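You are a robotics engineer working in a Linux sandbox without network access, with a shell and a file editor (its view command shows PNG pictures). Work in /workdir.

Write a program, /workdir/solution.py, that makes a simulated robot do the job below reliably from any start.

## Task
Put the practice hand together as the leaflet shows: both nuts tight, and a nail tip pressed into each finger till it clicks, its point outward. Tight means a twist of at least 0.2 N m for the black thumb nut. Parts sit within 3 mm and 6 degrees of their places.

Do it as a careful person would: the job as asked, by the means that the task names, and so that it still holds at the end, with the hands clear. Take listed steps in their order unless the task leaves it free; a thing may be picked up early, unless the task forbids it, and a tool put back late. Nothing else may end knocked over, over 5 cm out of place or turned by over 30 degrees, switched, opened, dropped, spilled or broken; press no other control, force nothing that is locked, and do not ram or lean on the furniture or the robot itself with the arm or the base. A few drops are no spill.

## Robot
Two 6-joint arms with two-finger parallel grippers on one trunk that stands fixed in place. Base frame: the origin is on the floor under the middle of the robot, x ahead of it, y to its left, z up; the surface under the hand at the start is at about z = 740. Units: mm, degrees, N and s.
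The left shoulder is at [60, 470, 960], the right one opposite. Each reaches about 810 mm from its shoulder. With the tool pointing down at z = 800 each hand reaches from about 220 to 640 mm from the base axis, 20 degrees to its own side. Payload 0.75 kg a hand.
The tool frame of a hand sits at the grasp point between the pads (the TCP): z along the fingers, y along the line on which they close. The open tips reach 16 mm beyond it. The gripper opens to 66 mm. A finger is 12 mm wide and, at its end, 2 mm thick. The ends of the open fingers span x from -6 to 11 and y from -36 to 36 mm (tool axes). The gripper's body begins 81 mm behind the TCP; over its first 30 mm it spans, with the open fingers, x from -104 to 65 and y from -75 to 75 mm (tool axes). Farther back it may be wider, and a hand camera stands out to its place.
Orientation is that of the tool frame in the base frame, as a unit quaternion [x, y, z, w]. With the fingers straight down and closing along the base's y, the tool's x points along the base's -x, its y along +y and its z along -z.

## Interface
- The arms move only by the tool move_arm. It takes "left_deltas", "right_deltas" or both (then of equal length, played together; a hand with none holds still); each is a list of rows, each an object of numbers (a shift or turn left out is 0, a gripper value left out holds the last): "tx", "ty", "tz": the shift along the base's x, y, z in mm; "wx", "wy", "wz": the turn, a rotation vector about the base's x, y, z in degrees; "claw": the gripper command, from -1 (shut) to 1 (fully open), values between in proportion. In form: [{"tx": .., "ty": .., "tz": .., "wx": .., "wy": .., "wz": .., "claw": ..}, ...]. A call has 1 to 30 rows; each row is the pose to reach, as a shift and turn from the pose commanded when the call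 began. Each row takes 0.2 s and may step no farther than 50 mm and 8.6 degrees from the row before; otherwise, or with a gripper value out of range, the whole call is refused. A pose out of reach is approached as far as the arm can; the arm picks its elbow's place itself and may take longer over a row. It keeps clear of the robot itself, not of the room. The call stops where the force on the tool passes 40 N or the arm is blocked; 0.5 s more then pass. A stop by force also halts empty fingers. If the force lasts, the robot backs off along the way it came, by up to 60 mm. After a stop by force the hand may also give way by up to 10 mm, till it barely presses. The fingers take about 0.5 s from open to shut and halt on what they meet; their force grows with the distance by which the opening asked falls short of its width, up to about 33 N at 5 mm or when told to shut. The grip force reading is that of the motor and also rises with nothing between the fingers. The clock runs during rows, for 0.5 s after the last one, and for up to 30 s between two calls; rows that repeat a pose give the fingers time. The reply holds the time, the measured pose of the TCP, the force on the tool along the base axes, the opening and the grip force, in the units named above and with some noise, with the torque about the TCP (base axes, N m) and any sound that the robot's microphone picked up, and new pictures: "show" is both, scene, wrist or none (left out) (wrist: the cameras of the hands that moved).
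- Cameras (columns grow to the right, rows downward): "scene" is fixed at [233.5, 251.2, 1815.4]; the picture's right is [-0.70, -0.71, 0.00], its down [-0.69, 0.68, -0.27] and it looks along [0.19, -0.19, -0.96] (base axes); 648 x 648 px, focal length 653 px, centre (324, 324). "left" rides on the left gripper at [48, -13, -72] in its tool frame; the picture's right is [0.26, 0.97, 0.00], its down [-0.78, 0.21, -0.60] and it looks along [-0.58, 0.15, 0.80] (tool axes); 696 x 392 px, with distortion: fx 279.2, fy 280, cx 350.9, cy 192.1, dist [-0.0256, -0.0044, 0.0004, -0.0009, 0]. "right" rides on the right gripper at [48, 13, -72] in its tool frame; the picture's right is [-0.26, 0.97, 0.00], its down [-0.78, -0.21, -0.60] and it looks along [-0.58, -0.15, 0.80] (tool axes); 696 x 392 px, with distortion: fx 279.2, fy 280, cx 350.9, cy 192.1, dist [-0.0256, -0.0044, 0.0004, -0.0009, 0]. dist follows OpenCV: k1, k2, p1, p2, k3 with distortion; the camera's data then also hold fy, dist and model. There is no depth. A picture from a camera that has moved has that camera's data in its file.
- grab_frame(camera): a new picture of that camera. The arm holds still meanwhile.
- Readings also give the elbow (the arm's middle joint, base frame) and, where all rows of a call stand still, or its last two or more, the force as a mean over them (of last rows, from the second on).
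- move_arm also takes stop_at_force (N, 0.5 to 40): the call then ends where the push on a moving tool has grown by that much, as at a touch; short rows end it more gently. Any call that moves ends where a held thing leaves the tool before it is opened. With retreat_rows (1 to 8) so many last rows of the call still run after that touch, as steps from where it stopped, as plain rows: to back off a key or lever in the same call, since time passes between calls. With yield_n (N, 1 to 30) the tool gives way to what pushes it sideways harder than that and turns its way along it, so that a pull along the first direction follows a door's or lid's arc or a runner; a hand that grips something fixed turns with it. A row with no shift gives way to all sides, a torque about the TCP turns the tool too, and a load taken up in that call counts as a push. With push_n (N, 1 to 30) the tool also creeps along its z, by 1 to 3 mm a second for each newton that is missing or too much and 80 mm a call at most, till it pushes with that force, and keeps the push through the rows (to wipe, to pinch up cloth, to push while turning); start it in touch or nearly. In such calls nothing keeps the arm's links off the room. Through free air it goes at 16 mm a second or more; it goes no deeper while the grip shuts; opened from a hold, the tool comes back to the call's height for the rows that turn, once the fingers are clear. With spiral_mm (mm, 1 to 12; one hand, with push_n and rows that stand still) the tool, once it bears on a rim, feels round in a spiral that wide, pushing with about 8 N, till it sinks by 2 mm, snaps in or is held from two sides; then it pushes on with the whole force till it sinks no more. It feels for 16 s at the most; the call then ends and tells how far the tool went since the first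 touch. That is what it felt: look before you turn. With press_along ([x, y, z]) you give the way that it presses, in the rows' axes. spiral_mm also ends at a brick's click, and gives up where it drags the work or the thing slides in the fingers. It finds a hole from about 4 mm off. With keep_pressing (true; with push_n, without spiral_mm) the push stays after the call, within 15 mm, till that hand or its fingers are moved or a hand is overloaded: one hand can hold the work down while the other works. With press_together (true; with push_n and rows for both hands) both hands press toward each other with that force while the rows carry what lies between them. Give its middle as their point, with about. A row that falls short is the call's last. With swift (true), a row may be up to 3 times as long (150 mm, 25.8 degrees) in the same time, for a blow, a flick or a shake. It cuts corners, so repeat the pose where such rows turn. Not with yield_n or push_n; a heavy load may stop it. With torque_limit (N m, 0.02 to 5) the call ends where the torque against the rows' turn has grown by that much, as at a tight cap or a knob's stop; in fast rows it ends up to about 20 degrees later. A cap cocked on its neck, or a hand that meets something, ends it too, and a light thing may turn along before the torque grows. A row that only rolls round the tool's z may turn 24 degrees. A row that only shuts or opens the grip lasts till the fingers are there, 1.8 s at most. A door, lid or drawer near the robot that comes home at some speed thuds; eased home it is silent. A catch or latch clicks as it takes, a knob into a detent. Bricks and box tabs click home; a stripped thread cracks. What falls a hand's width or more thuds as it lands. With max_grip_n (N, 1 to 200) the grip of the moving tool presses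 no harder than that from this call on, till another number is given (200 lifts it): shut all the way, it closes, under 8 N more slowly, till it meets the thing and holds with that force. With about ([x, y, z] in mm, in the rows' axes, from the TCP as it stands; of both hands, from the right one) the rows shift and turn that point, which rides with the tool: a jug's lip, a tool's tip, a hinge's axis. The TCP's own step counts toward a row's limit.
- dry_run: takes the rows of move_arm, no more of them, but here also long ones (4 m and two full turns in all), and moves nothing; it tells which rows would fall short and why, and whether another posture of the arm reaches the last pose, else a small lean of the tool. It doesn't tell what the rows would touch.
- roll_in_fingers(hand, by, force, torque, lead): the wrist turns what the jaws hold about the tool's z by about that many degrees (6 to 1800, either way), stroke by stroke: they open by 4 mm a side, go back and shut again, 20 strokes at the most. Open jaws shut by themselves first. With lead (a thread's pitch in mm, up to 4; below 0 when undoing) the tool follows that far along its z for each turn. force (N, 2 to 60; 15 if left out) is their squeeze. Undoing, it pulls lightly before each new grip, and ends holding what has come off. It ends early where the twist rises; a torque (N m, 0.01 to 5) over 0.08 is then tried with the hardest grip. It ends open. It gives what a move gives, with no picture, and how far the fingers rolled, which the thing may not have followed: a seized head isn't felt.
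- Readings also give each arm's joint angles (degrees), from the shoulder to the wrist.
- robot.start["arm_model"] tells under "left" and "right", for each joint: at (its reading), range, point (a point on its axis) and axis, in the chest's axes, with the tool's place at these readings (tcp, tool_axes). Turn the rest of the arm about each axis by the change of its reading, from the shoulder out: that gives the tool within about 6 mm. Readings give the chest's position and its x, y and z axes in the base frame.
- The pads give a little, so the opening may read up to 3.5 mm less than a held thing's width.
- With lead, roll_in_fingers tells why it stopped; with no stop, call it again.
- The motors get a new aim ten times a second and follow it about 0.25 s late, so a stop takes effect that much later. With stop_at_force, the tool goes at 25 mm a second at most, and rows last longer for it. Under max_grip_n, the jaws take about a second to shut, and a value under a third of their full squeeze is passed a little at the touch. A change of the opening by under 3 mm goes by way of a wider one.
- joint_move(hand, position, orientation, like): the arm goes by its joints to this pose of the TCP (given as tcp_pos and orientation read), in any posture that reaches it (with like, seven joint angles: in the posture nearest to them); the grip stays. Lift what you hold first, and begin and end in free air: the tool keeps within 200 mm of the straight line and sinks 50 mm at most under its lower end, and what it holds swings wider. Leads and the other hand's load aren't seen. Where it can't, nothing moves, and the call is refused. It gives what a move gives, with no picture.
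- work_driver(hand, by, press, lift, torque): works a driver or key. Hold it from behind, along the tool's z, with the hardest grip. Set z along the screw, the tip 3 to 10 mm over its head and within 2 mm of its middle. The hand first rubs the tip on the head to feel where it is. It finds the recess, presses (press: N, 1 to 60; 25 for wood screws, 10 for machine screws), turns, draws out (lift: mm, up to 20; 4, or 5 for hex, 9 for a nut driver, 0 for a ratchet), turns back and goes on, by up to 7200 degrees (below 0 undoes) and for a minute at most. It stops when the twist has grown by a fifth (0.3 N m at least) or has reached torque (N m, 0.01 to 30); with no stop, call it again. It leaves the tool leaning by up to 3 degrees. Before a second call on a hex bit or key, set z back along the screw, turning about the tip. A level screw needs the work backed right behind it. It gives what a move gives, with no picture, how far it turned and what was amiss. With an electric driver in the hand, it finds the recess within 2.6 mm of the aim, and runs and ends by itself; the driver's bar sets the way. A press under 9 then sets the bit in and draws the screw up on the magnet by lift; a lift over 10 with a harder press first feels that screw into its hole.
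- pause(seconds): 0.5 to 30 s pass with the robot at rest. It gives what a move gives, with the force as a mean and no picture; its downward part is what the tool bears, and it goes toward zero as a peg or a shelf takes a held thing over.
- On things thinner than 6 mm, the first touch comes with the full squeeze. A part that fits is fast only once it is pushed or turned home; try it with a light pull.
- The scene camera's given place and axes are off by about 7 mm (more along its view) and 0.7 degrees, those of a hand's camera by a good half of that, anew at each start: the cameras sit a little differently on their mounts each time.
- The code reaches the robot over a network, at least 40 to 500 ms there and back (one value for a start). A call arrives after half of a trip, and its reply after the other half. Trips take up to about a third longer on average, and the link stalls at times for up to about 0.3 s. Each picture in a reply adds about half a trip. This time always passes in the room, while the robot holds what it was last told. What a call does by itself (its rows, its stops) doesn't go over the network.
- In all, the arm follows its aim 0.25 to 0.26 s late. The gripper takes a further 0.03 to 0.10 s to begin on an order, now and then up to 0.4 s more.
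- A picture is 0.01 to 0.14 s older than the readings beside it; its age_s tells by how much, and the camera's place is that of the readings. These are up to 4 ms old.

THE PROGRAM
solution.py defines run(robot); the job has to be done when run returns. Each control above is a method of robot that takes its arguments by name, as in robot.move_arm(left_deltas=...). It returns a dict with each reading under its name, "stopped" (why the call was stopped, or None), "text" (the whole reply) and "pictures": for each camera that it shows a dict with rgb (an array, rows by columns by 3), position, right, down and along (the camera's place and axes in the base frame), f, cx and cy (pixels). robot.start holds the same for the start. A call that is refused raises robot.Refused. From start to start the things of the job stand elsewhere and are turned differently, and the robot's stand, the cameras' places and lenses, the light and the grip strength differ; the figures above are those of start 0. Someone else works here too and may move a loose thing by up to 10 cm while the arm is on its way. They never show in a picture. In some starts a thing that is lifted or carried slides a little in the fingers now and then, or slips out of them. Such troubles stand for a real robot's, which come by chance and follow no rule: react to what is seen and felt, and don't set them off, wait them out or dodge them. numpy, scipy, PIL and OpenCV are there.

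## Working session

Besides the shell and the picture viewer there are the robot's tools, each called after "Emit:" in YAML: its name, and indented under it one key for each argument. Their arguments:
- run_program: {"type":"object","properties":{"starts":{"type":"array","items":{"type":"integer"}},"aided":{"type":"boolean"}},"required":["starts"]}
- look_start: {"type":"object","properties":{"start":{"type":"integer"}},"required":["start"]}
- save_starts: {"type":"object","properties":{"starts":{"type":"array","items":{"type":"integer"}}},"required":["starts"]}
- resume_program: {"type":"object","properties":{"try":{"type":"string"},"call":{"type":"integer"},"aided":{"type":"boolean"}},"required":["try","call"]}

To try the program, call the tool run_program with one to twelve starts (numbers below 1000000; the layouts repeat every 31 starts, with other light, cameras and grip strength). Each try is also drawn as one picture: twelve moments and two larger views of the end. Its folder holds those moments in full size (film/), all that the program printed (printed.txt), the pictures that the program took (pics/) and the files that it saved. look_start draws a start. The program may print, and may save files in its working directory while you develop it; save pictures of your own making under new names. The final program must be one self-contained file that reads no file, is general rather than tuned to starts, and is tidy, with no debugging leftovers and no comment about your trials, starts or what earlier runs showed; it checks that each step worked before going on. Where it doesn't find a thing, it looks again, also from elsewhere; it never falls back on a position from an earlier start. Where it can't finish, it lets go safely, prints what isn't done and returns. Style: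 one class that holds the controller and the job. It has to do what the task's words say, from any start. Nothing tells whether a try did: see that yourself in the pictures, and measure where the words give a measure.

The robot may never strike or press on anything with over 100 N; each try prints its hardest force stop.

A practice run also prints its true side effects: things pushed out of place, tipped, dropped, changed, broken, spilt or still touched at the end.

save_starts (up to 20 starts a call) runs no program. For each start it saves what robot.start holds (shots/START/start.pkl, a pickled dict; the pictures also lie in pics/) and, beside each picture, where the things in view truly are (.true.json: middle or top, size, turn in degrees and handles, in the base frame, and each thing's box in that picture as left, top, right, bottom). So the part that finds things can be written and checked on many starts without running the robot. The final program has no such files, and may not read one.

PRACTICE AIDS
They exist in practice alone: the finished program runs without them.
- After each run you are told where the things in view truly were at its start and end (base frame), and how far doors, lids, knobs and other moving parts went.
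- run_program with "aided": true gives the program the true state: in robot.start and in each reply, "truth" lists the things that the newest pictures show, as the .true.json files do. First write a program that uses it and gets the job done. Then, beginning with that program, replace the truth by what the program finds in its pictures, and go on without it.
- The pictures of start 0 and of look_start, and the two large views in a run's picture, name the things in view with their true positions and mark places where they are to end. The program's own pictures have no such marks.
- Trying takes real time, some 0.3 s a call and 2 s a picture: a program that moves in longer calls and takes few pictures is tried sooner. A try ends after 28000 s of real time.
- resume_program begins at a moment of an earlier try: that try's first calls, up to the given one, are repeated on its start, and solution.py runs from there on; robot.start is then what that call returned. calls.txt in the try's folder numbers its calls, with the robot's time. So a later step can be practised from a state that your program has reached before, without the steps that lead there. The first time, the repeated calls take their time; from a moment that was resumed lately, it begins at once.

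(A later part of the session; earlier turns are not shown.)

View /workdir/v/a.png

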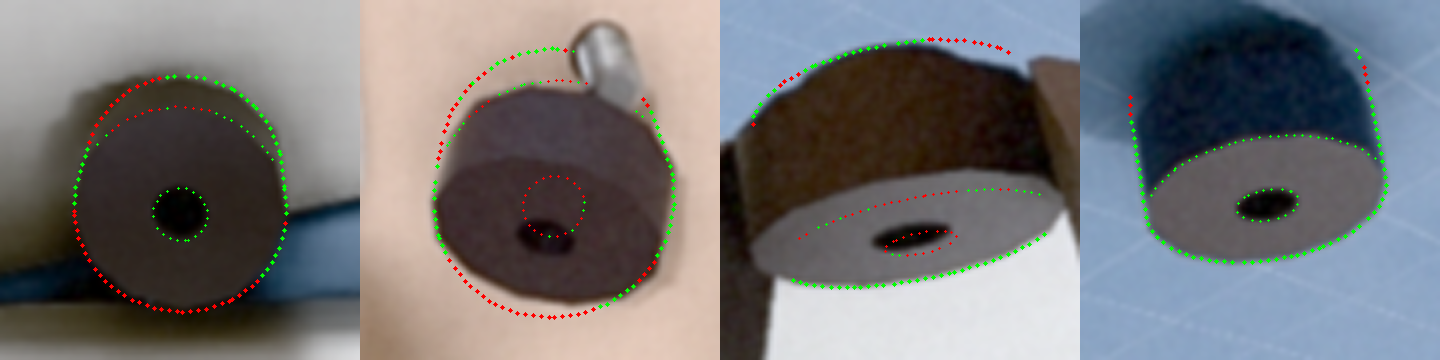

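```bash
cd /workdir/dev; wc -l p*.py dbg.py; cat p0_geom.py p1_arm.py
```

```text
   108 p0_geom.py
   181 p1_arm.py
   256 p2_vision.py
   120 p3_models.py
   246 p4_find.py
   125 p5_plan.py
   410 p6_control.py
   135 p7_choose.py
   374 p8_skills.py
     8 ps.py
    61 dbg.py
  2024 total
"""Assembles the practice hand with two arms, guided by the hand cameras.

Units are mm, degrees, N and s. A pose is a 4 x 4 matrix. A twist is a shift
followed by a rotation vector, both in base axes and about the pose's origin.
"""
from contextlib import suppress
from functools import lru_cache
from types import SimpleNamespace as Record

import cv2
import numpy as np
from scipy.spatial import ConvexHull
from scipy.spatial.transform import Rotation

cv2.setNumThreads(1)

# ---------------------------------------------------------------- poses

RAD = np.pi / 180
UP = np.array([0.0, 0.0, 1.0])
DOWN = np.diag([-1.0, 1.0, -1.0])
norm = np.linalg.norm


def turn(vector):
    return cv2.Rodrigues(np.asarray(vector, float) * RAD)[0]


def turn_vector(matrix):
    return Rotation.from_matrix(matrix).as_rotvec() / RAD


def rx(angle):
    return turn([angle, 0, 0])


def ry(angle):
    return turn([0, angle, 0])


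def rz(angle):
    return turn([0, 0, angle])


def wrap(angle):
    return (angle + 180) % 360 - 180


def unit(vector):
    return vector / np.maximum(norm(vector, axis=-1, keepdims=True), 1e-9)


def pose(place=(0, 0, 0), axes=None):
    result = np.eye(4)
    result[:3, 3] = place
    if axes is not None:
        result[:3, :3] = axes
    return result


def flat(x, y, z, yaw=0.0):
    return pose((x, y, z), rz(yaw))


def inverse(frame):
    return pose(-frame[:3, 3] @ frame[:3, :3], frame[:3, :3].T)


def carry(frame, points):
    return np.asarray(points, float) @ frame[:3, :3].T + frame[:3, 3]


def shifted(frame, shift):
    return pose(frame[:3, 3] + shift, frame[:3, :3])


def twisted(frame, twist):
    return pose(frame[:3, 3] + twist[:3], turn(twist[3:]) @ frame[:3, :3])


def twist_between(start, end):
    return np.r_[end[:3, 3] - start[:3, 3], turn_vector(end[:3, :3] @ start[:3, :3].T)]


def bearing(vector):
    return np.arctan2(vector[1], vector[0]) / RAD


def yaw_of(frame):
    return bearing(frame[:, 0])


def tilt_of(frame):
    return np.arccos(np.clip(frame[2, 2], -1, 1)) / RAD


def lever(offset):
    """Matrix that restates a twist about a point `offset` away from its origin."""
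    result = np.eye(6)
    result[:3, 3:] = np.cross(np.eye(3), offset).T * RAD
    return result


def both(axes):
    """Matrix that restates a twist given in `axes` in base axes."""
    return np.kron(np.eye(2), axes[:3, :3])


# ---------------------------------------------------------------- the arms

HANDS = ('left', 'right')
SIDE = {'left': 1, 'right': -1}
UPPER_ARM, FOREARM, HAND_LENGTH, ELBOW_CRANK = 305.9, 300.0, 199.7, 11.3
WRIST_REACH, TRUNK_FRONT = 596, 132
JOINT_RANGE = np.array([[-174, 174], [-100, 69.5], [26, 175], [-174, 174], [-100, 125], [-174, 174]])
EASY_RANGE = np.array([[-120, 120], [-60, 68], [30, 150], [-90, 90], [20, 118], [-168, 168]])
OUT_OF_REACH = 50
# Degrees that each joint gives under one N m.
JOINT_GIVE = np.array([0.2, 0.14, 0.12, 0.6, 0.9, 1.0])


def chain(shoulder, joints):
    """Tool pose, joint axes and joint places. Joints 1, 4 and 6 count anticlockwise on both arms."""
    waist = rz(joints[0])
    forearm = waist @ ry(joints[1] + joints[2])
    wrist = forearm @ rz(joints[3])
    tool = wrist @ ry(joints[4]) @ rz(joints[5])
    elbow = shoulder + (waist @ ry(joints[1] + ELBOW_CRANK))[:, 2] * UPPER_ARM
    centre = elbow + forearm[:, 2] * FOREARM
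    axes = np.array([UP, waist[:, 1], waist[:, 1], forearm[:, 2], wrist[:, 1], tool[:, 2]])
    places = np.array([shoulder, shoulder, elbow, centre, centre, centre])
    return pose(centre + tool[:, 2] * HAND_LENGTH, tool), axes, places


def jacobian(shoulder, joints):
    tool, axes, places = chain(shoulder, joints)
    return np.c_[np.cross(axes, tool[:3, 3] - places) * RAD, axes].T


def wrist_centre(shoulder, tool):
    return tool[..., :3, 3] - tool[..., :3, 2] * HAND_LENGTH - shoulder


def joints_for(shoulder, tool):
    """Elbow-up joint angles for tool poses; the arm comes out straight where they are out of reach."""
    x, y, z = np.moveaxis(wrist_centre(shoulder, tool), -1, 0)
    cosine = (x * x + y * y + z * z - UPPER_ARM ** 2 - FOREARM ** 2) / (2 * UPPER_ARM * FOREARM)
    bend = np.arccos(np.clip(cosine, -1, 1))
    lift = np.arctan2(np.hypot(x, y), z) - np.arctan2(FOREARM * np.sin(bend), UPPER_ARM + FOREARM * np.cos(bend))
    waist = np.arctan2(y, x)
    pitch, swing = (lift + bend)[..., None], waist[..., None]
    outward = tool[..., 0, :3] * np.cos(swing) + tool[..., 1, :3] * np.sin(swing)
    sideways = tool[..., 1, :3] * np.cos(swing) - tool[..., 0, :3] * np.sin(swing)
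    across = outward * np.cos(pitch) - tool[..., 2, :3] * np.sin(pitch)
    along = outward * np.sin(pitch) + tool[..., 2, :3] * np.cos(pitch)
    return np.stack([waist, lift - ELBOW_CRANK * RAD, bend + ELBOW_CRANK * RAD,
                     np.arctan2(sideways[..., 2], across[..., 2]), np.arccos(np.clip(along[..., 2], -1, 1)),
                     np.arctan2(along[..., 1], -along[..., 0])], axis=-1) / RAD


def best_joints(shoulder, tool, joints):
    """Joint angles that agree best with the readings of both the tool's pose and the joints."""
    slopes = jacobian(shoulder, joints)
    miss = twist_between(chain(shoulder, joints)[0], tool)
    return joints + np.linalg.solve(slopes.T @ slopes + 2 * np.eye(6), miss @ slopes)


def weight_torques(joints):
    """Rough torques (N m) that the arm's own weight puts on its joints."""
    tool, axes, places = chain(np.zeros(3), joints)
    masses = np.array([places[1:3].mean(axis=0), places[2:4].mean(axis=0), carry(tool, [-10, 0, -115])])
    borne = np.array([[1], [2], [5]]) >= np.arange(6)
    arms = masses[:, None] - places
    return np.array([7.8, 7.4, 8.8]) @ (borne * (arms[..., 0] * axes[:, 1] - arms[..., 1] * axes[:, 0])) / 1000


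def push_torques(joints, force):
    """The torques (N m) with which the joints make the tool push with a force."""
    return force @ jacobian(np.zeros(3), joints)[:3] / RAD / 1000


def joint_play(joints):
    """How far friction lets each joint's aim stray either way before the joint follows."""
    return np.array([0.27, 0.15 + 0.06 * abs(weight_torques(joints)[1]), 0.45, 0.2, 0.1, 0.35])


def joint_lag(joints, ways):
    """How far each joint's aim must lead it when it moves in the given ways (-1 to 1)."""
    return joint_play(joints) * ways - weight_torques(joints) * JOINT_GIVE


# An arm's errors: joint zeros, sag of the bending joints, twist of its base, twist of its camera.
ZEROS, SAG, BASE, MOUNT = slice(0, 6), slice(6, 10), slice(10, 16), slice(16, 22)
ERROR_SIGMAS = np.array([1, 1, 1, 3, 3, 3, 0.04, 0.1, 0.4, 0.4, 15, 15, 6, 0.4, 0.4, 1.5, 5, 5, 6, 0.5, 0.5, 0.5])


def joint_errors(errors, joints):
    return errors[ZEROS] + weight_torques(joints) * np.r_[0, errors[SAG], 0]


def base_error(shoulder, errors):
    return twisted(pose(shoulder), errors[BASE]) @ pose(-shoulder)


def true_tool(shoulder, errors, joints):
    return base_error(shoulder, errors) @ chain(shoulder, joints + joint_errors(errors, joints))[0]


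def read_joints(shoulder, errors, tool):
    """The joint readings at which the tool truly has this pose."""
    joints = joints_for(shoulder, inverse(base_error(shoulder, errors)) @ tool)
    return joints - joint_errors(errors, joints)


def trunk_gap(tools):
    """How far the gripper and the wrist stay ahead of the robot's body."""
    ahead = tools[..., 0, :3]
    rear = np.minimum(ahead @ [-12, 0, -100] - abs(ahead) @ [92, 75, 20], -ahead[..., 2] * HAND_LENGTH - 45)
    return tools[..., 0, 3] + rear - TRUNK_FRONT


def strain(arm, tools):
    """What it costs an arm to take true tool poses: 0 with ease, about 1 stretched, OUT_OF_REACH or more."""
    tools = inverse(base_error(arm.shoulder, arm.errors)) @ tools
    joints = joints_for(arm.shoulder, tools) - arm.errors[ZEROS]
    wrist = wrist_centre(arm.shoulder, tools)
    reach = norm(wrist, axis=-1)
    barred = (reach > WRIST_REACH - 2) | (trunk_gap(tools) < 8)
    barred |= ((joints < EASY_RANGE[:, 0]) | (joints > EASY_RANGE[:, 1])).any(axis=-1)
    near_stop = np.interp(abs(joints[..., 5]), (0, 155, 170), (0, 0.2, 1.2)) + np.maximum(joints[..., 1] - 64, 0) / 5
    return (np.maximum(reach - 555, 0) / 30) ** 2 + near_stop + OUT_OF_REACH * barred


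def sweep(arm, start, end):
    """A way between two true tool poses that swings round the shoulder and never overturns the wrist."""
    shoulder, base = arm.shoulder, base_error(arm.shoulder, arm.errors)

    def describe(tool):
        centre = wrist_centre(shoulder, tool)
        local = rz(-bearing(centre)) @ tool[:3, :3] @ DOWN
        lean = unit(np.cross(UP, local[:, 2])) * tilt_of(local)
        roll = -joints_for(shoulder, tool)[5]
        spin = roll + wrap(yaw_of(turn(-lean) @ local) - roll)
        return np.r_[bearing(centre), norm(centre[:2]), tool[2, 3], spin, lean @ rz(spin)]

    first, last = describe(inverse(base) @ start), describe(inverse(base) @ end)

    def at(share):
        waist, radius, height, spin, *lean = first + (last - first) * share
        axes = rz(waist + spin) @ turn(lean) @ DOWN
        rise = height - axes[2, 2] * HAND_LENGTH - shoulder[2]
        radius = min(radius, np.sqrt(WRIST_REACH ** 2 - rise ** 2))
        tool = pose(shoulder + rz(waist) @ [radius, 0, rise] + axes[:, 2] * HAND_LENGTH, axes)
        return base @ shifted(tool, [max(-trunk_gap(tool), 0), 0, 0])

    return at


def straight(start, end):
    twist = twist_between(start, end)
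    return lambda share: twisted(start, twist * share)


def steps_along(way, stride, swing=7.0):
    """Poses along a way, at most `stride` mm and `swing` degrees apart."""
    rough = [way(share) for share in np.linspace(0, 1, 7)]
    twists = np.array([twist_between(a, b) for a, b in zip(rough, rough[1:])])
    count = int(6 * max(norm(twists[:, :3], axis=1).max() / stride, norm(twists[:, 3:], axis=1).max() / swing)) + 1
    return [way(share) for share in np.linspace(0, 1, count + 1)[1:]]


def tool_axes(heading, lean=0.0, cant=0.0):
    """Tool pointing down with its camera facing `heading`, leant forward and canted sideways."""
    return rz(heading) @ rx(cant) @ ry(-lean) @ DOWN


def camera_mount(arm, errors):
    return twisted(arm.mount, errors[MOUNT])


def camera_slopes(arm, errors, joints):
    """The hand camera's true pose, and its twist for a unit change of each of the arm's errors."""
    base = base_error(arm.shoulder, errors)
    tool, axes, places = chain(arm.shoulder, joints + joint_errors(errors, joints))
    camera = base @ tool @ camera_mount(arm, errors)
    axes = axes @ base[:3, :3].T
    by_joint = np.c_[np.cross(axes, camera[:3, 3] - carry(base, places)) * RAD, axes].T
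    by_sag = (by_joint * weight_torques(joints))[:, 1:5]
    return camera, np.c_[by_joint, by_sag, lever(camera[:3, 3] - arm.shoulder), both(base @ tool)]
```

```bash
cd /workdir/dev; cat p8_skills.py
```

```text
    # ------------------------------------------------------------ handling parts

    def room_for_jaws(self, tool, move):
        """How wide to open the jaws round a part."""
        for spare in (20, 15, 11, 8, 6):
            opening = min(move.width + spare, WIDE_OPEN)
            if self.clearance(shifted(tool, 1.5 * UP), opening, None, move.ignored) > min(spare / 5, 3):
                break
        return opening

    def grasp(self, move):
        """Shuts the jaws on a thing. Returns False if it lies so differently that the plan has to be renewed."""
        arm, thing = move.arm, move.thing
        planned = thing.pose @ move.grip
        self.travel(arm, self.short_of(arm, planned, 12) @ pose([0, 0, -26]), WIDE_OPEN)
        if (self.track(self.look(arm), thing, (2, 2, 0.5, 1, 1, 2)) or 0) < 0.6:
            self.lose(thing, 'is not where it was')
        goal = thing.pose @ move.grip
        if norm(twist_between(planned, goal)) > 8:
            return False
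        self.glide(arm, self.short_of(arm, goal, 20), opening=self.room_for_jaws(goal, move))
        miss = self.approach(arm, goal, tolerance=0.7 if thing.kind == 'nail' else 1.2)
        if norm(miss) > 4:
            raise RuntimeError(f'the jaws did not get round the {thing.kind}')
        self.hold(arm, opening=0, max_grip_n=FIRM_GRIP)
        self.say('   closed', arm.width, self.reply[arm.name + '_grip_force'], twist_between(arm.tool, goal))  #D
        if not -5 < arm.width - move.width < 4:
            raise RuntimeError(f'the jaws missed the {thing.kind}')
        return True

    def lift(self, move):
        arm, thing, self.move = move.arm, move.thing, move
        arm.held, thing.local, thing.width = thing, inverse(arm.tool) @ thing.pose, arm.width
        thing.local[1, 3] -= carry(thing.local @ move.grip, TIP)[1]
        self.glide(arm, shifted(arm.tool, UP * 20), 4)

    def release(self, move):
        arm = move.arm
        self.press(arm, 0 * UP, 1)
        arm.held = None
        self.hold(arm, opening=self.room_for_jaws(arm.tool, move))
        self.glide(arm, arm.tool @ pose([0, 0, -32]), 5)
        self.hold(arm, opening=WIDE_OPEN)

    def way_down(self, move):
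        """Tool poses that put the held part's lowest point on the ground, and from there undo its swing in the jaws."""
        goal, points = move.goal @ move.grip, move.thing.form.points
        swing = turn_vector((move.thing.local @ move.grip)[:3, :3])[1]
        stages = [carry(goal @ pose(TIP, ry(-angle)) @ pose(-TIP) @ move.thing.local, points)
                  for angle in np.linspace(0, swing, int(abs(swing) / 3) + 1)]
        foot, ground = stages[0][:, 2].argmin(), ground_under(self.slabs(), move.goal[None, :3, 3])[0]
        return [shifted(goal, [*(stages[-1] - stage)[foot, :2], ground - stage[:, 2].min()]) for stage in stages]

    def set_down(self, move):
        arm, thing = move.arm, move.thing
        self.travel(arm, self.short_of(arm, self.way_down(move)[0], 15 + 40 * (thing.kind == 'dome')))
        self.track_held(self.look(arm), arm)
        way = self.way_down(move)
        with suppress(RuntimeError):
            self.follow(arm, steps_along(sweep(arm, arm.tool, way[0]), 3) + way[1:])
        self.release(move)
        thing.pose = flat(*move.goal[:2, 3], ground_under(self.slabs(), move.goal[None, :3, 3])[0], yaw_of(move.goal))
        if (self.track(self.look(arm), thing, (2, 2, 0.5, 0.5, 0.5, 3)) or 0) < 0.68:
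            self.lose(thing, 'does not lie as it was put down')

    def put_aside(self, move):
        """Puts the held part down on the nearest free spot."""
        spots, costs = self.free_spots(move.thing)
        costs += strain(move.arm, spots @ move.grip) + norm((spots - move.thing.pose)[:, :3, 3], axis=1) / 200
        best = min(np.argsort(costs)[:15],
                   key=lambda index: costs[index] + self.crowding(spots[index] @ move.grip, move.width, move.ignored))
        move.goal = spots[best]
        self.set_down(move)

    def offset(self, thing, step):
        """How far the mouth of a part is from where it belongs."""
        return carry(thing.pose, step.mouth) - carry(self.seat_of(step), step.mouth)

    def sits(self, thing, step):
        offset, turned = self.offset(thing, step), inverse(self.seat_of(step)) @ thing.pose
        period = SYMMETRY.get(thing.kind, 360)
        askew = thing.kind not in ROUND and abs((yaw_of(turned) + period / 2) % period - period / 2) > 5
        return norm(offset[:2]) < 2.5 and -2.5 < offset[2] < step.stop + 2.5 and tilt_of(turned) < 5 and not askew

    def tool_over(self, move, step, height):
        """The tool's pose with the held part this far above its seat."""
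        return shifted(self.seat_of(step) @ move.turn, UP * height) @ inverse(move.thing.local)

    def take_aim(self, move, step):
        """Measures the held part and its seat, from aside if the one hides the other, and ends short of the seat."""
        arm, base, nail = move.arm, step.base.part if step.base else self.rest, step.kind == 'nail'
        scores = []
        for aside in ASIDES[nail:]:
            tool = self.short_of(arm, self.tool_over(move, step, step.entry), 16) @ pose(aside)
            if any(aside) and (strain(arm, tool) > 5 or self.clearance(tool, arm.width, arm.held) < 5):
                continue
            self.travel(arm, tool)
            view = self.look(arm)
            score = self.track_held(view, arm) or 0
            slip = move.thing.local @ move.grip
            if score < 0.45 or tilt_of(slip) > 25 or norm(carry(slip, TIP) - TIP) > 6 and not nail:
                raise RuntimeError(f'the {step.name} has shifted in the jaws')
            if nail:
                self.track(view, self.rest)
            scores.append(self.track(view, base, (1, 1, 0.4, 0.1, 0.1, 1 if nail else 0.4)))
            if (scores[-1] or 0) > 0.55 and np.diag(base.spread)[:2].max() < 0.5 ** 2:
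                break
        if any(scores) and max(filter(None, scores)) < 0.45:
            self.lose(self.rest, 'is not where it was')
        hover = self.short_of(arm, self.tool_over(move, step, step.entry), 16)
        if norm(twist_between(arm.tool, hover)) > 5:
            self.glide(arm, hover, 12)

    def bear_down(self, move, step, forces, height, aim=0 * UP):
        """Presses the held part down and toward its place, ever harder. Returns True once it is below a height."""
        for force in forces:
            offset = self.offset(move.thing, step) - aim
            if offset[2] < height or self.clicked:
                break
            sideways = np.interp(norm(offset[:2]), (0.7, 1.2, 2.5), (0, 3, 5)) * unit(offset * [1, 1, 0])
            self.press(move.arm, -force * UP - sideways)
            self.say('  press', force, offset, '->', self.offset(move.thing, step), move.arm.force, move.arm.width)  #D
        return self.offset(move.thing, step)[2] < height or self.clicked

    def slide_on(self, move, step, attempt):
        """One try at getting the held part onto its studs, pins, peg or socket, and down to its seat."""
        arm, thing, nail = move.arm, move.thing, step.kind == 'nail'
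        scatter = rz(137 * attempt) @ [0.15 * max(attempt - 2, 0), 0, 0]
        goal = shifted(self.tool_over(move, step, step.entry + 1), scatter)
        miss = self.approach(arm, goal, carry(thing.local, step.mouth), 0.65)
        if norm(miss[:2]) > (1.5 if nail else 2.5):
            return False
        self.inch(arm, (miss[2] - 1.5) * UP)
        self.say('  enter', self.offset(thing, step), arm.force)  #D
        if nail:
            return self.bear_down(move, step, (3, 7, 12, 16, 20), -3, scatter) and self.clicked
        if not self.bear_down(move, step, (3, 3.5), step.entry - 2, scatter):
            return False
        self.glide(arm, self.tool_over(move, step, max(step.entry - 7, step.stop)), 1.5)
        self.bear_down(move, step, (3,), step.entry - 5)
        self.track_held(self.look(arm), arm)
        offset = self.offset(thing, step)
        self.say('  in', offset, twist_between(self.seat_of(step) @ move.turn, thing.pose)[3:], arm.force, arm.width)  #D
        if offset[2] > step.entry - 3 or norm(offset[:2]) > 2.5:
            return False
        if offset[2] > step.stop + 3:
            self.glide(arm, self.tool_over(move, step, step.stop), 4)
        self.bear_down(move, step, (3, 6, 6, 10), step.stop + 1)
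        return self.offset(thing, step)[2] < max(step.stop + 2, step.entry - 15)

    def insert(self, move, step):
        """Brings the held part over its seat, slides it home and lets go."""
        arm, thing, self.clicked = move.arm, move.thing, False
        for attempt in range(12):
            self.take_aim(move, step)
            if self.slide_on(move, step, attempt):
                break
            self.glide(arm, shifted(arm.tool, UP * (step.entry + 10 - self.offset(thing, step)[2])), 3)
        else:
            raise RuntimeError(f'the {step.name} does not go on')
        self.say('  seated', self.offset(thing, step))  #D
        if step.kind == 'nail':
            step.part, thing.step = thing, step
        self.release(move)
        if not step.part:
            self.inspect(arm, thing, self.seat_of(step) @ move.turn @ pose(UP * step.stop))

    def inspect(self, arm, thing, expected):
        """Measures a part that has just been let go, starting from where it was and from where it should be."""
        view, before = self.look(arm), self.rest.pose
        self.track(view, self.rest)
        best = max((fit([view], thing.form, self.rest.pose @ inverse(before) @ prior, loose(0.6, 0.6, 1, 1, 1, 1.5),
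                        self.bodies(thing) + [(MAT, self.mat)], (6, 3, 2)) for prior in (expected, thing.pose)),
                   key=lambda one: one.score - 0.02 * norm(twist_between(one.pose, expected)))
        thing.pose, thing.spread = best.pose, best.spread
        self.say('  final', round(best.score, 2), twist_between(self.rest.pose @ inverse(before) @ expected, thing.pose))  #D
        if best.score < 0.55:
            self.lose(thing, 'is not on its seat')

    def carry_out(self, move, step=None):
        if move.cost >= OUT_OF_REACH:
            raise RuntimeError(f'the {move.thing.kind} is out of reach')
        self.say('MOVE', step.name if step else '~' + move.thing.kind, round(move.cost, 1), move.arm.name, carry(move.grip, TIP), turn_vector(move.grip[:3, :3] @ DOWN).round(), self.where(move.goal), 'relay' * (move.turn is None))  #D
        if self.grasp(move):
            self.lift(move)
            if move.turn is None:
                self.set_down(move)
            else:
                self.insert(move, step)

    def drag(self, pull):
        """Pulls the rest along a series of poses by one of its handles."""
        rest, grips = self.rest, grips_for('rest')
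        rows = np.nonzero(norm(grips.tools[:, :3, :3] @ TIP + grips.tools[:, :3, 3] - pull.handle, axis=1) < 1)[0]
        costs = np.array([strain(arm, pull.way[:, None] @ grips.tools[rows]).max(axis=0) for arm in self.arms])
        costs += grips.costs[rows] + self.dice.random(costs.shape) * self.mishaps / 2
        options = [(costs[hand, index] + self.crowding(rest.pose @ grips.tools[rows[index]], grips.widths[rows[0]], ()),
                    hand, rows[index]) for hand, index in zip(*np.divmod(np.argsort(costs, axis=None)[:25], len(rows)))]
        cost, hand, row = min(options)
        arm = self.arms[hand]
        self.say('MOVE rest', round(cost, 1), arm.name, pull.handle, len(pull.way) - 1, self.where(pull.way[-1]))  #D
        if cost >= OUT_OF_REACH:
            raise RuntimeError('the rest cannot be pulled nearer')
        move = Record(arm=arm, thing=rest, grip=grips.tools[row], width=grips.widths[row], ignored=())
        if not self.grasp(move):
            return
        grip = inverse(rest.pose) @ arm.tool
        tools = rest.pose @ inverse(pull.way[0]) @ pull.way @ grip
        self.follow(arm, [tool for pair in zip(tools, tools[1:]) for tool in steps_along(straight(*pair), 6)], DRAG_FORCE)
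        heading = unit((tools[-1] - tools[-2])[:3, 3])
        self.play(arm, [shifted(arm.aim, heading * np.clip((tools[-1] - arm.tool)[:3, 3] @ heading, 0, 15) * share)
                        for share in (0.4, 0.8, 1, 1)])
        rest.pose = flat(*(arm.tool @ inverse(grip))[:2, 3], MAT_TOP, yaw_of(arm.tool @ inverse(grip)))
        self.pulls += 1
        self.release(move)
        self.glide(arm, arm.tool @ pose([0, 0, -45]))
        view, pivot = self.look(arm), carry(rest.pose, pull.handle)
        best = max((fit([view], rest.form, pose(pivot, rz(angle)) @ shifted(rest.pose, -pivot),
                        loose(6, 6, 0.3, 0.1, 0.1, 5), self.bodies(rest) + [(MAT, self.mat)], (20, 10, 5, 2.5))
                    for angle in (0, -8, 8, -16, 16)), key=lambda one: one.score)
        self.say('  dragged', round(best.score, 2), twist_between(pull.way[-1], best.pose)[[0, 1, 5]])  #D
        rest.pose, rest.spread = best.pose, best.spread
        if best.score < 0.7:
            self.lose(rest, 'did not follow the pull')

    def wound_back(self, arm, step, inset=0.0):
        """The tool round a nut, rolled back as far as it goes, with the nut `inset` mm along the jaws."""
        tool = pose(self.seat_of(step)[:3, 3]) @ SCREWING
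        return tool @ flat(0, 0, 0, -STROKE - read_joints(arm.shoulder, arm.errors, tool)[5]) @ pose([-inset, 0, 0])

    def twist(self, arm):
        """The torque against the tool's clockwise roll."""
        return -arm.read[:3, 2] @ self.reply[arm.name + '_moment']

    def tighten(self, step):
        """Screws a nut down in strokes, then twists it as hard as the jaws can. Returns True if it is tight."""
        arm = min(self.arms, key=lambda one: strain(one, self.wound_back(one, step)))
        nut, seated, torque, friction = step.part, False, 0, []
        self.travel(arm, self.short_of(arm, self.wound_back(arm, step), 25), WIDE_OPEN)
        if (self.track(self.look(arm), self.rest, (1, 1, 0.4, 0.1, 0.1, 0.4)) or 1) < 0.45:
            self.lose(self.rest, 'is not where it was')
        self.hold(arm, opening=42)
        for _ in range(13):
            goal = self.wound_back(arm, step, TIP[0] if seated else 0.5)
            miss = carry(goal, TIP) - carry(arm.tool, TIP)
            if seated or norm(miss[:2]) > 2.5 or abs(miss[2]) > 4:
                self.glide(arm, self.short_of(arm, goal, 14))
                self.approach(arm, goal)
            self.press(arm, 0 * UP, 1)
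            self.hold(arm, opening=0, max_grip_n=FIRM_GRIP)
            if arm.width < 20:
                raise RuntimeError(f'the jaws missed the {step.name}')
            if seated:
                twists = [0]
                while len(twists) < 8 and arm.width > 21 and max(twists) < 2 * TIGHT_TORQUE:
                    self.roll(arm, 10, 4)
                    twists.append(self.twist(arm) - np.median(friction))
                torque = max(torque, *twists)
                self.say('TIGHT', np.round(twists, 2), np.median(friction).round(2), arm.width, self.reply[arm.name + '_grip_force'])  #D
                seated = max(twists) > 0.7 * TIGHT_TORQUE
            else:
                self.roll(arm, 2 * STROKE, 10.5, torque_limit=TIGHT_TORQUE)
                seated = bool(self.reply['stopped']) or self.twist(arm) > TIGHT_TORQUE
                self.say('  stroke', miss, arm.joints[5].round(), self.reply[arm.name + '_moment'], arm.width, seated)  #D
            self.hold(arm, opening=38)
            if torque > 1.5 * TIGHT_TORQUE:
                break
            self.roll(arm, -STROKE - arm.joints[5], 23)
            friction.append(-self.twist(arm))
        self.glide(arm, shifted(arm.tool, UP * 30))
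        self.hold(arm, opening=WIDE_OPEN)
        self.track(self.look(arm), nut, (0.3, 0.3, 4, 0.1, 0.1, 0.1))
        self.say('NOTE nut', self.offset(nut, step))  #D
        return torque > TIGHT_TORQUE and self.offset(nut, step)[2] < 3

    # ------------------------------------------------------------ the job

    def search(self, kind):
        """Looks for a kind of thing where it was last seen or there is a hint of it, and all over the table."""
        visited = []
        for surveyor in [None, None, *sorted(self.arms, key=lambda one: one.parked), None, None, None]:
            hunches = [point for point in self.hunches if all(norm(point - other) > 40 for other in visited)]
            if not self.lacking(kind):
                break
            if surveyor:
                self.identify(self.survey(surveyor))
            elif hunches:
                arm = min(self.arms, key=lambda one: norm(one.shoulder - hunches[0]) + 60 * one.parked)
                heading = bearing(hunches[0] - arm.shoulder)
                visited.append(hunches[0])
                self.identify([self.look_at(arm, hunches[0], 240, heading + change) for change in (-110, 0, 110)])
            self.hunches = self.hunches[:2] + hunches[:2]

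    def spares(self, kind):
        """The things of a kind that aren't built in yet."""
        self.search(kind)
        spares = [thing for thing in self.things if thing.kind == kind and not thing.step]
        if not spares:
            raise RuntimeError(f'no {kind} is to be found')
        return spares

    def fetch_rest(self):
        """One move toward having the rest where the arms reach all of it. Returns True once it is there."""
        self.spares('rest')
        for kind in FORMS:
            self.search(kind)
        pull = self.plan_drag(2 + self.pulls / 2)
        if pull and pull.in_the_way:
            self.carry_out(self.plan(pull.in_the_way[0], None, [(self.rest.form, frame) for frame in pull.swept]))
        elif pull:
            self.drag(pull)
        return not pull

    def fit_part(self, step):
        """One move toward having a step's part on its seat. Returns True once it is there."""
        if step.part:
            return True
        self.spares('rest')
        spares = self.spares(step.kind)
        for thing in spares:
            if self.sits(thing, step):
                step.part, thing.step = thing, step
                return True
        self.carry_out(min((self.plan(thing, step) for thing in spares), key=lambda move: move.cost), step)
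        return False

    def recover(self):
        """Puts down what is held, and gets the jaws clear."""
        for arm in self.arms:
            if arm.held:
                self.put_aside(self.move)
            elif not arm.parked:
                self.hold(arm, opening=min(arm.width + 8, WIDE_OPEN))
                self.glide(arm, arm.tool @ pose([0, 0, -30 * (arm.tool[2, 3] < MAT_TOP + 120)]))

    def persist(self, action, *arguments):
        """Repeats an action till it returns True, and recovers from what goes wrong on the way."""
        self.mishaps, troubled = 0, False
        for _ in range(40):
            try:
                if troubled:
                    self.recover()
                troubled = False
                if self.mishaps > 12:
                    break
                if action(*arguments):
                    return True
            except (RuntimeError, self.robot.Refused) as trouble:
                self.say('TROUBLE', trouble)  #D
                if isinstance(trouble, self.robot.Refused):
                    self.forget_aims()
                self.mishaps, troubled = self.mishaps + 1, True
        return False

    def assemble(self):
        jobs = [('find the mat', self.get_bearings), ('bring the rest within reach', self.fetch_rest)]
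        for step in self.steps:
            jobs.append((f'fit the {step.name}', self.fit_part, step))
            if step.kind == 'nut':
                jobs.append((f'tighten the {step.name}', self.tighten, step))
        del jobs[:getattr(self, 'done', 0)]  #D
        while jobs and self.persist(*jobs[0][1:]):
            self.done = getattr(self, 'done', 0) + 1  #D
            del jobs[0]
        self.persist(self.stand_clear)
        print(f'Not done: {jobs[0][0]}, and the {len(jobs) - 1} steps after it.' if jobs else
              'The practice hand is put together.')

    def stand_clear(self):
        for arm in sorted(self.arms, key=lambda one: -SIDE[one.name] * one.tool[1, 3]):
            if not arm.parked:
                self.park(arm)
        return True
```

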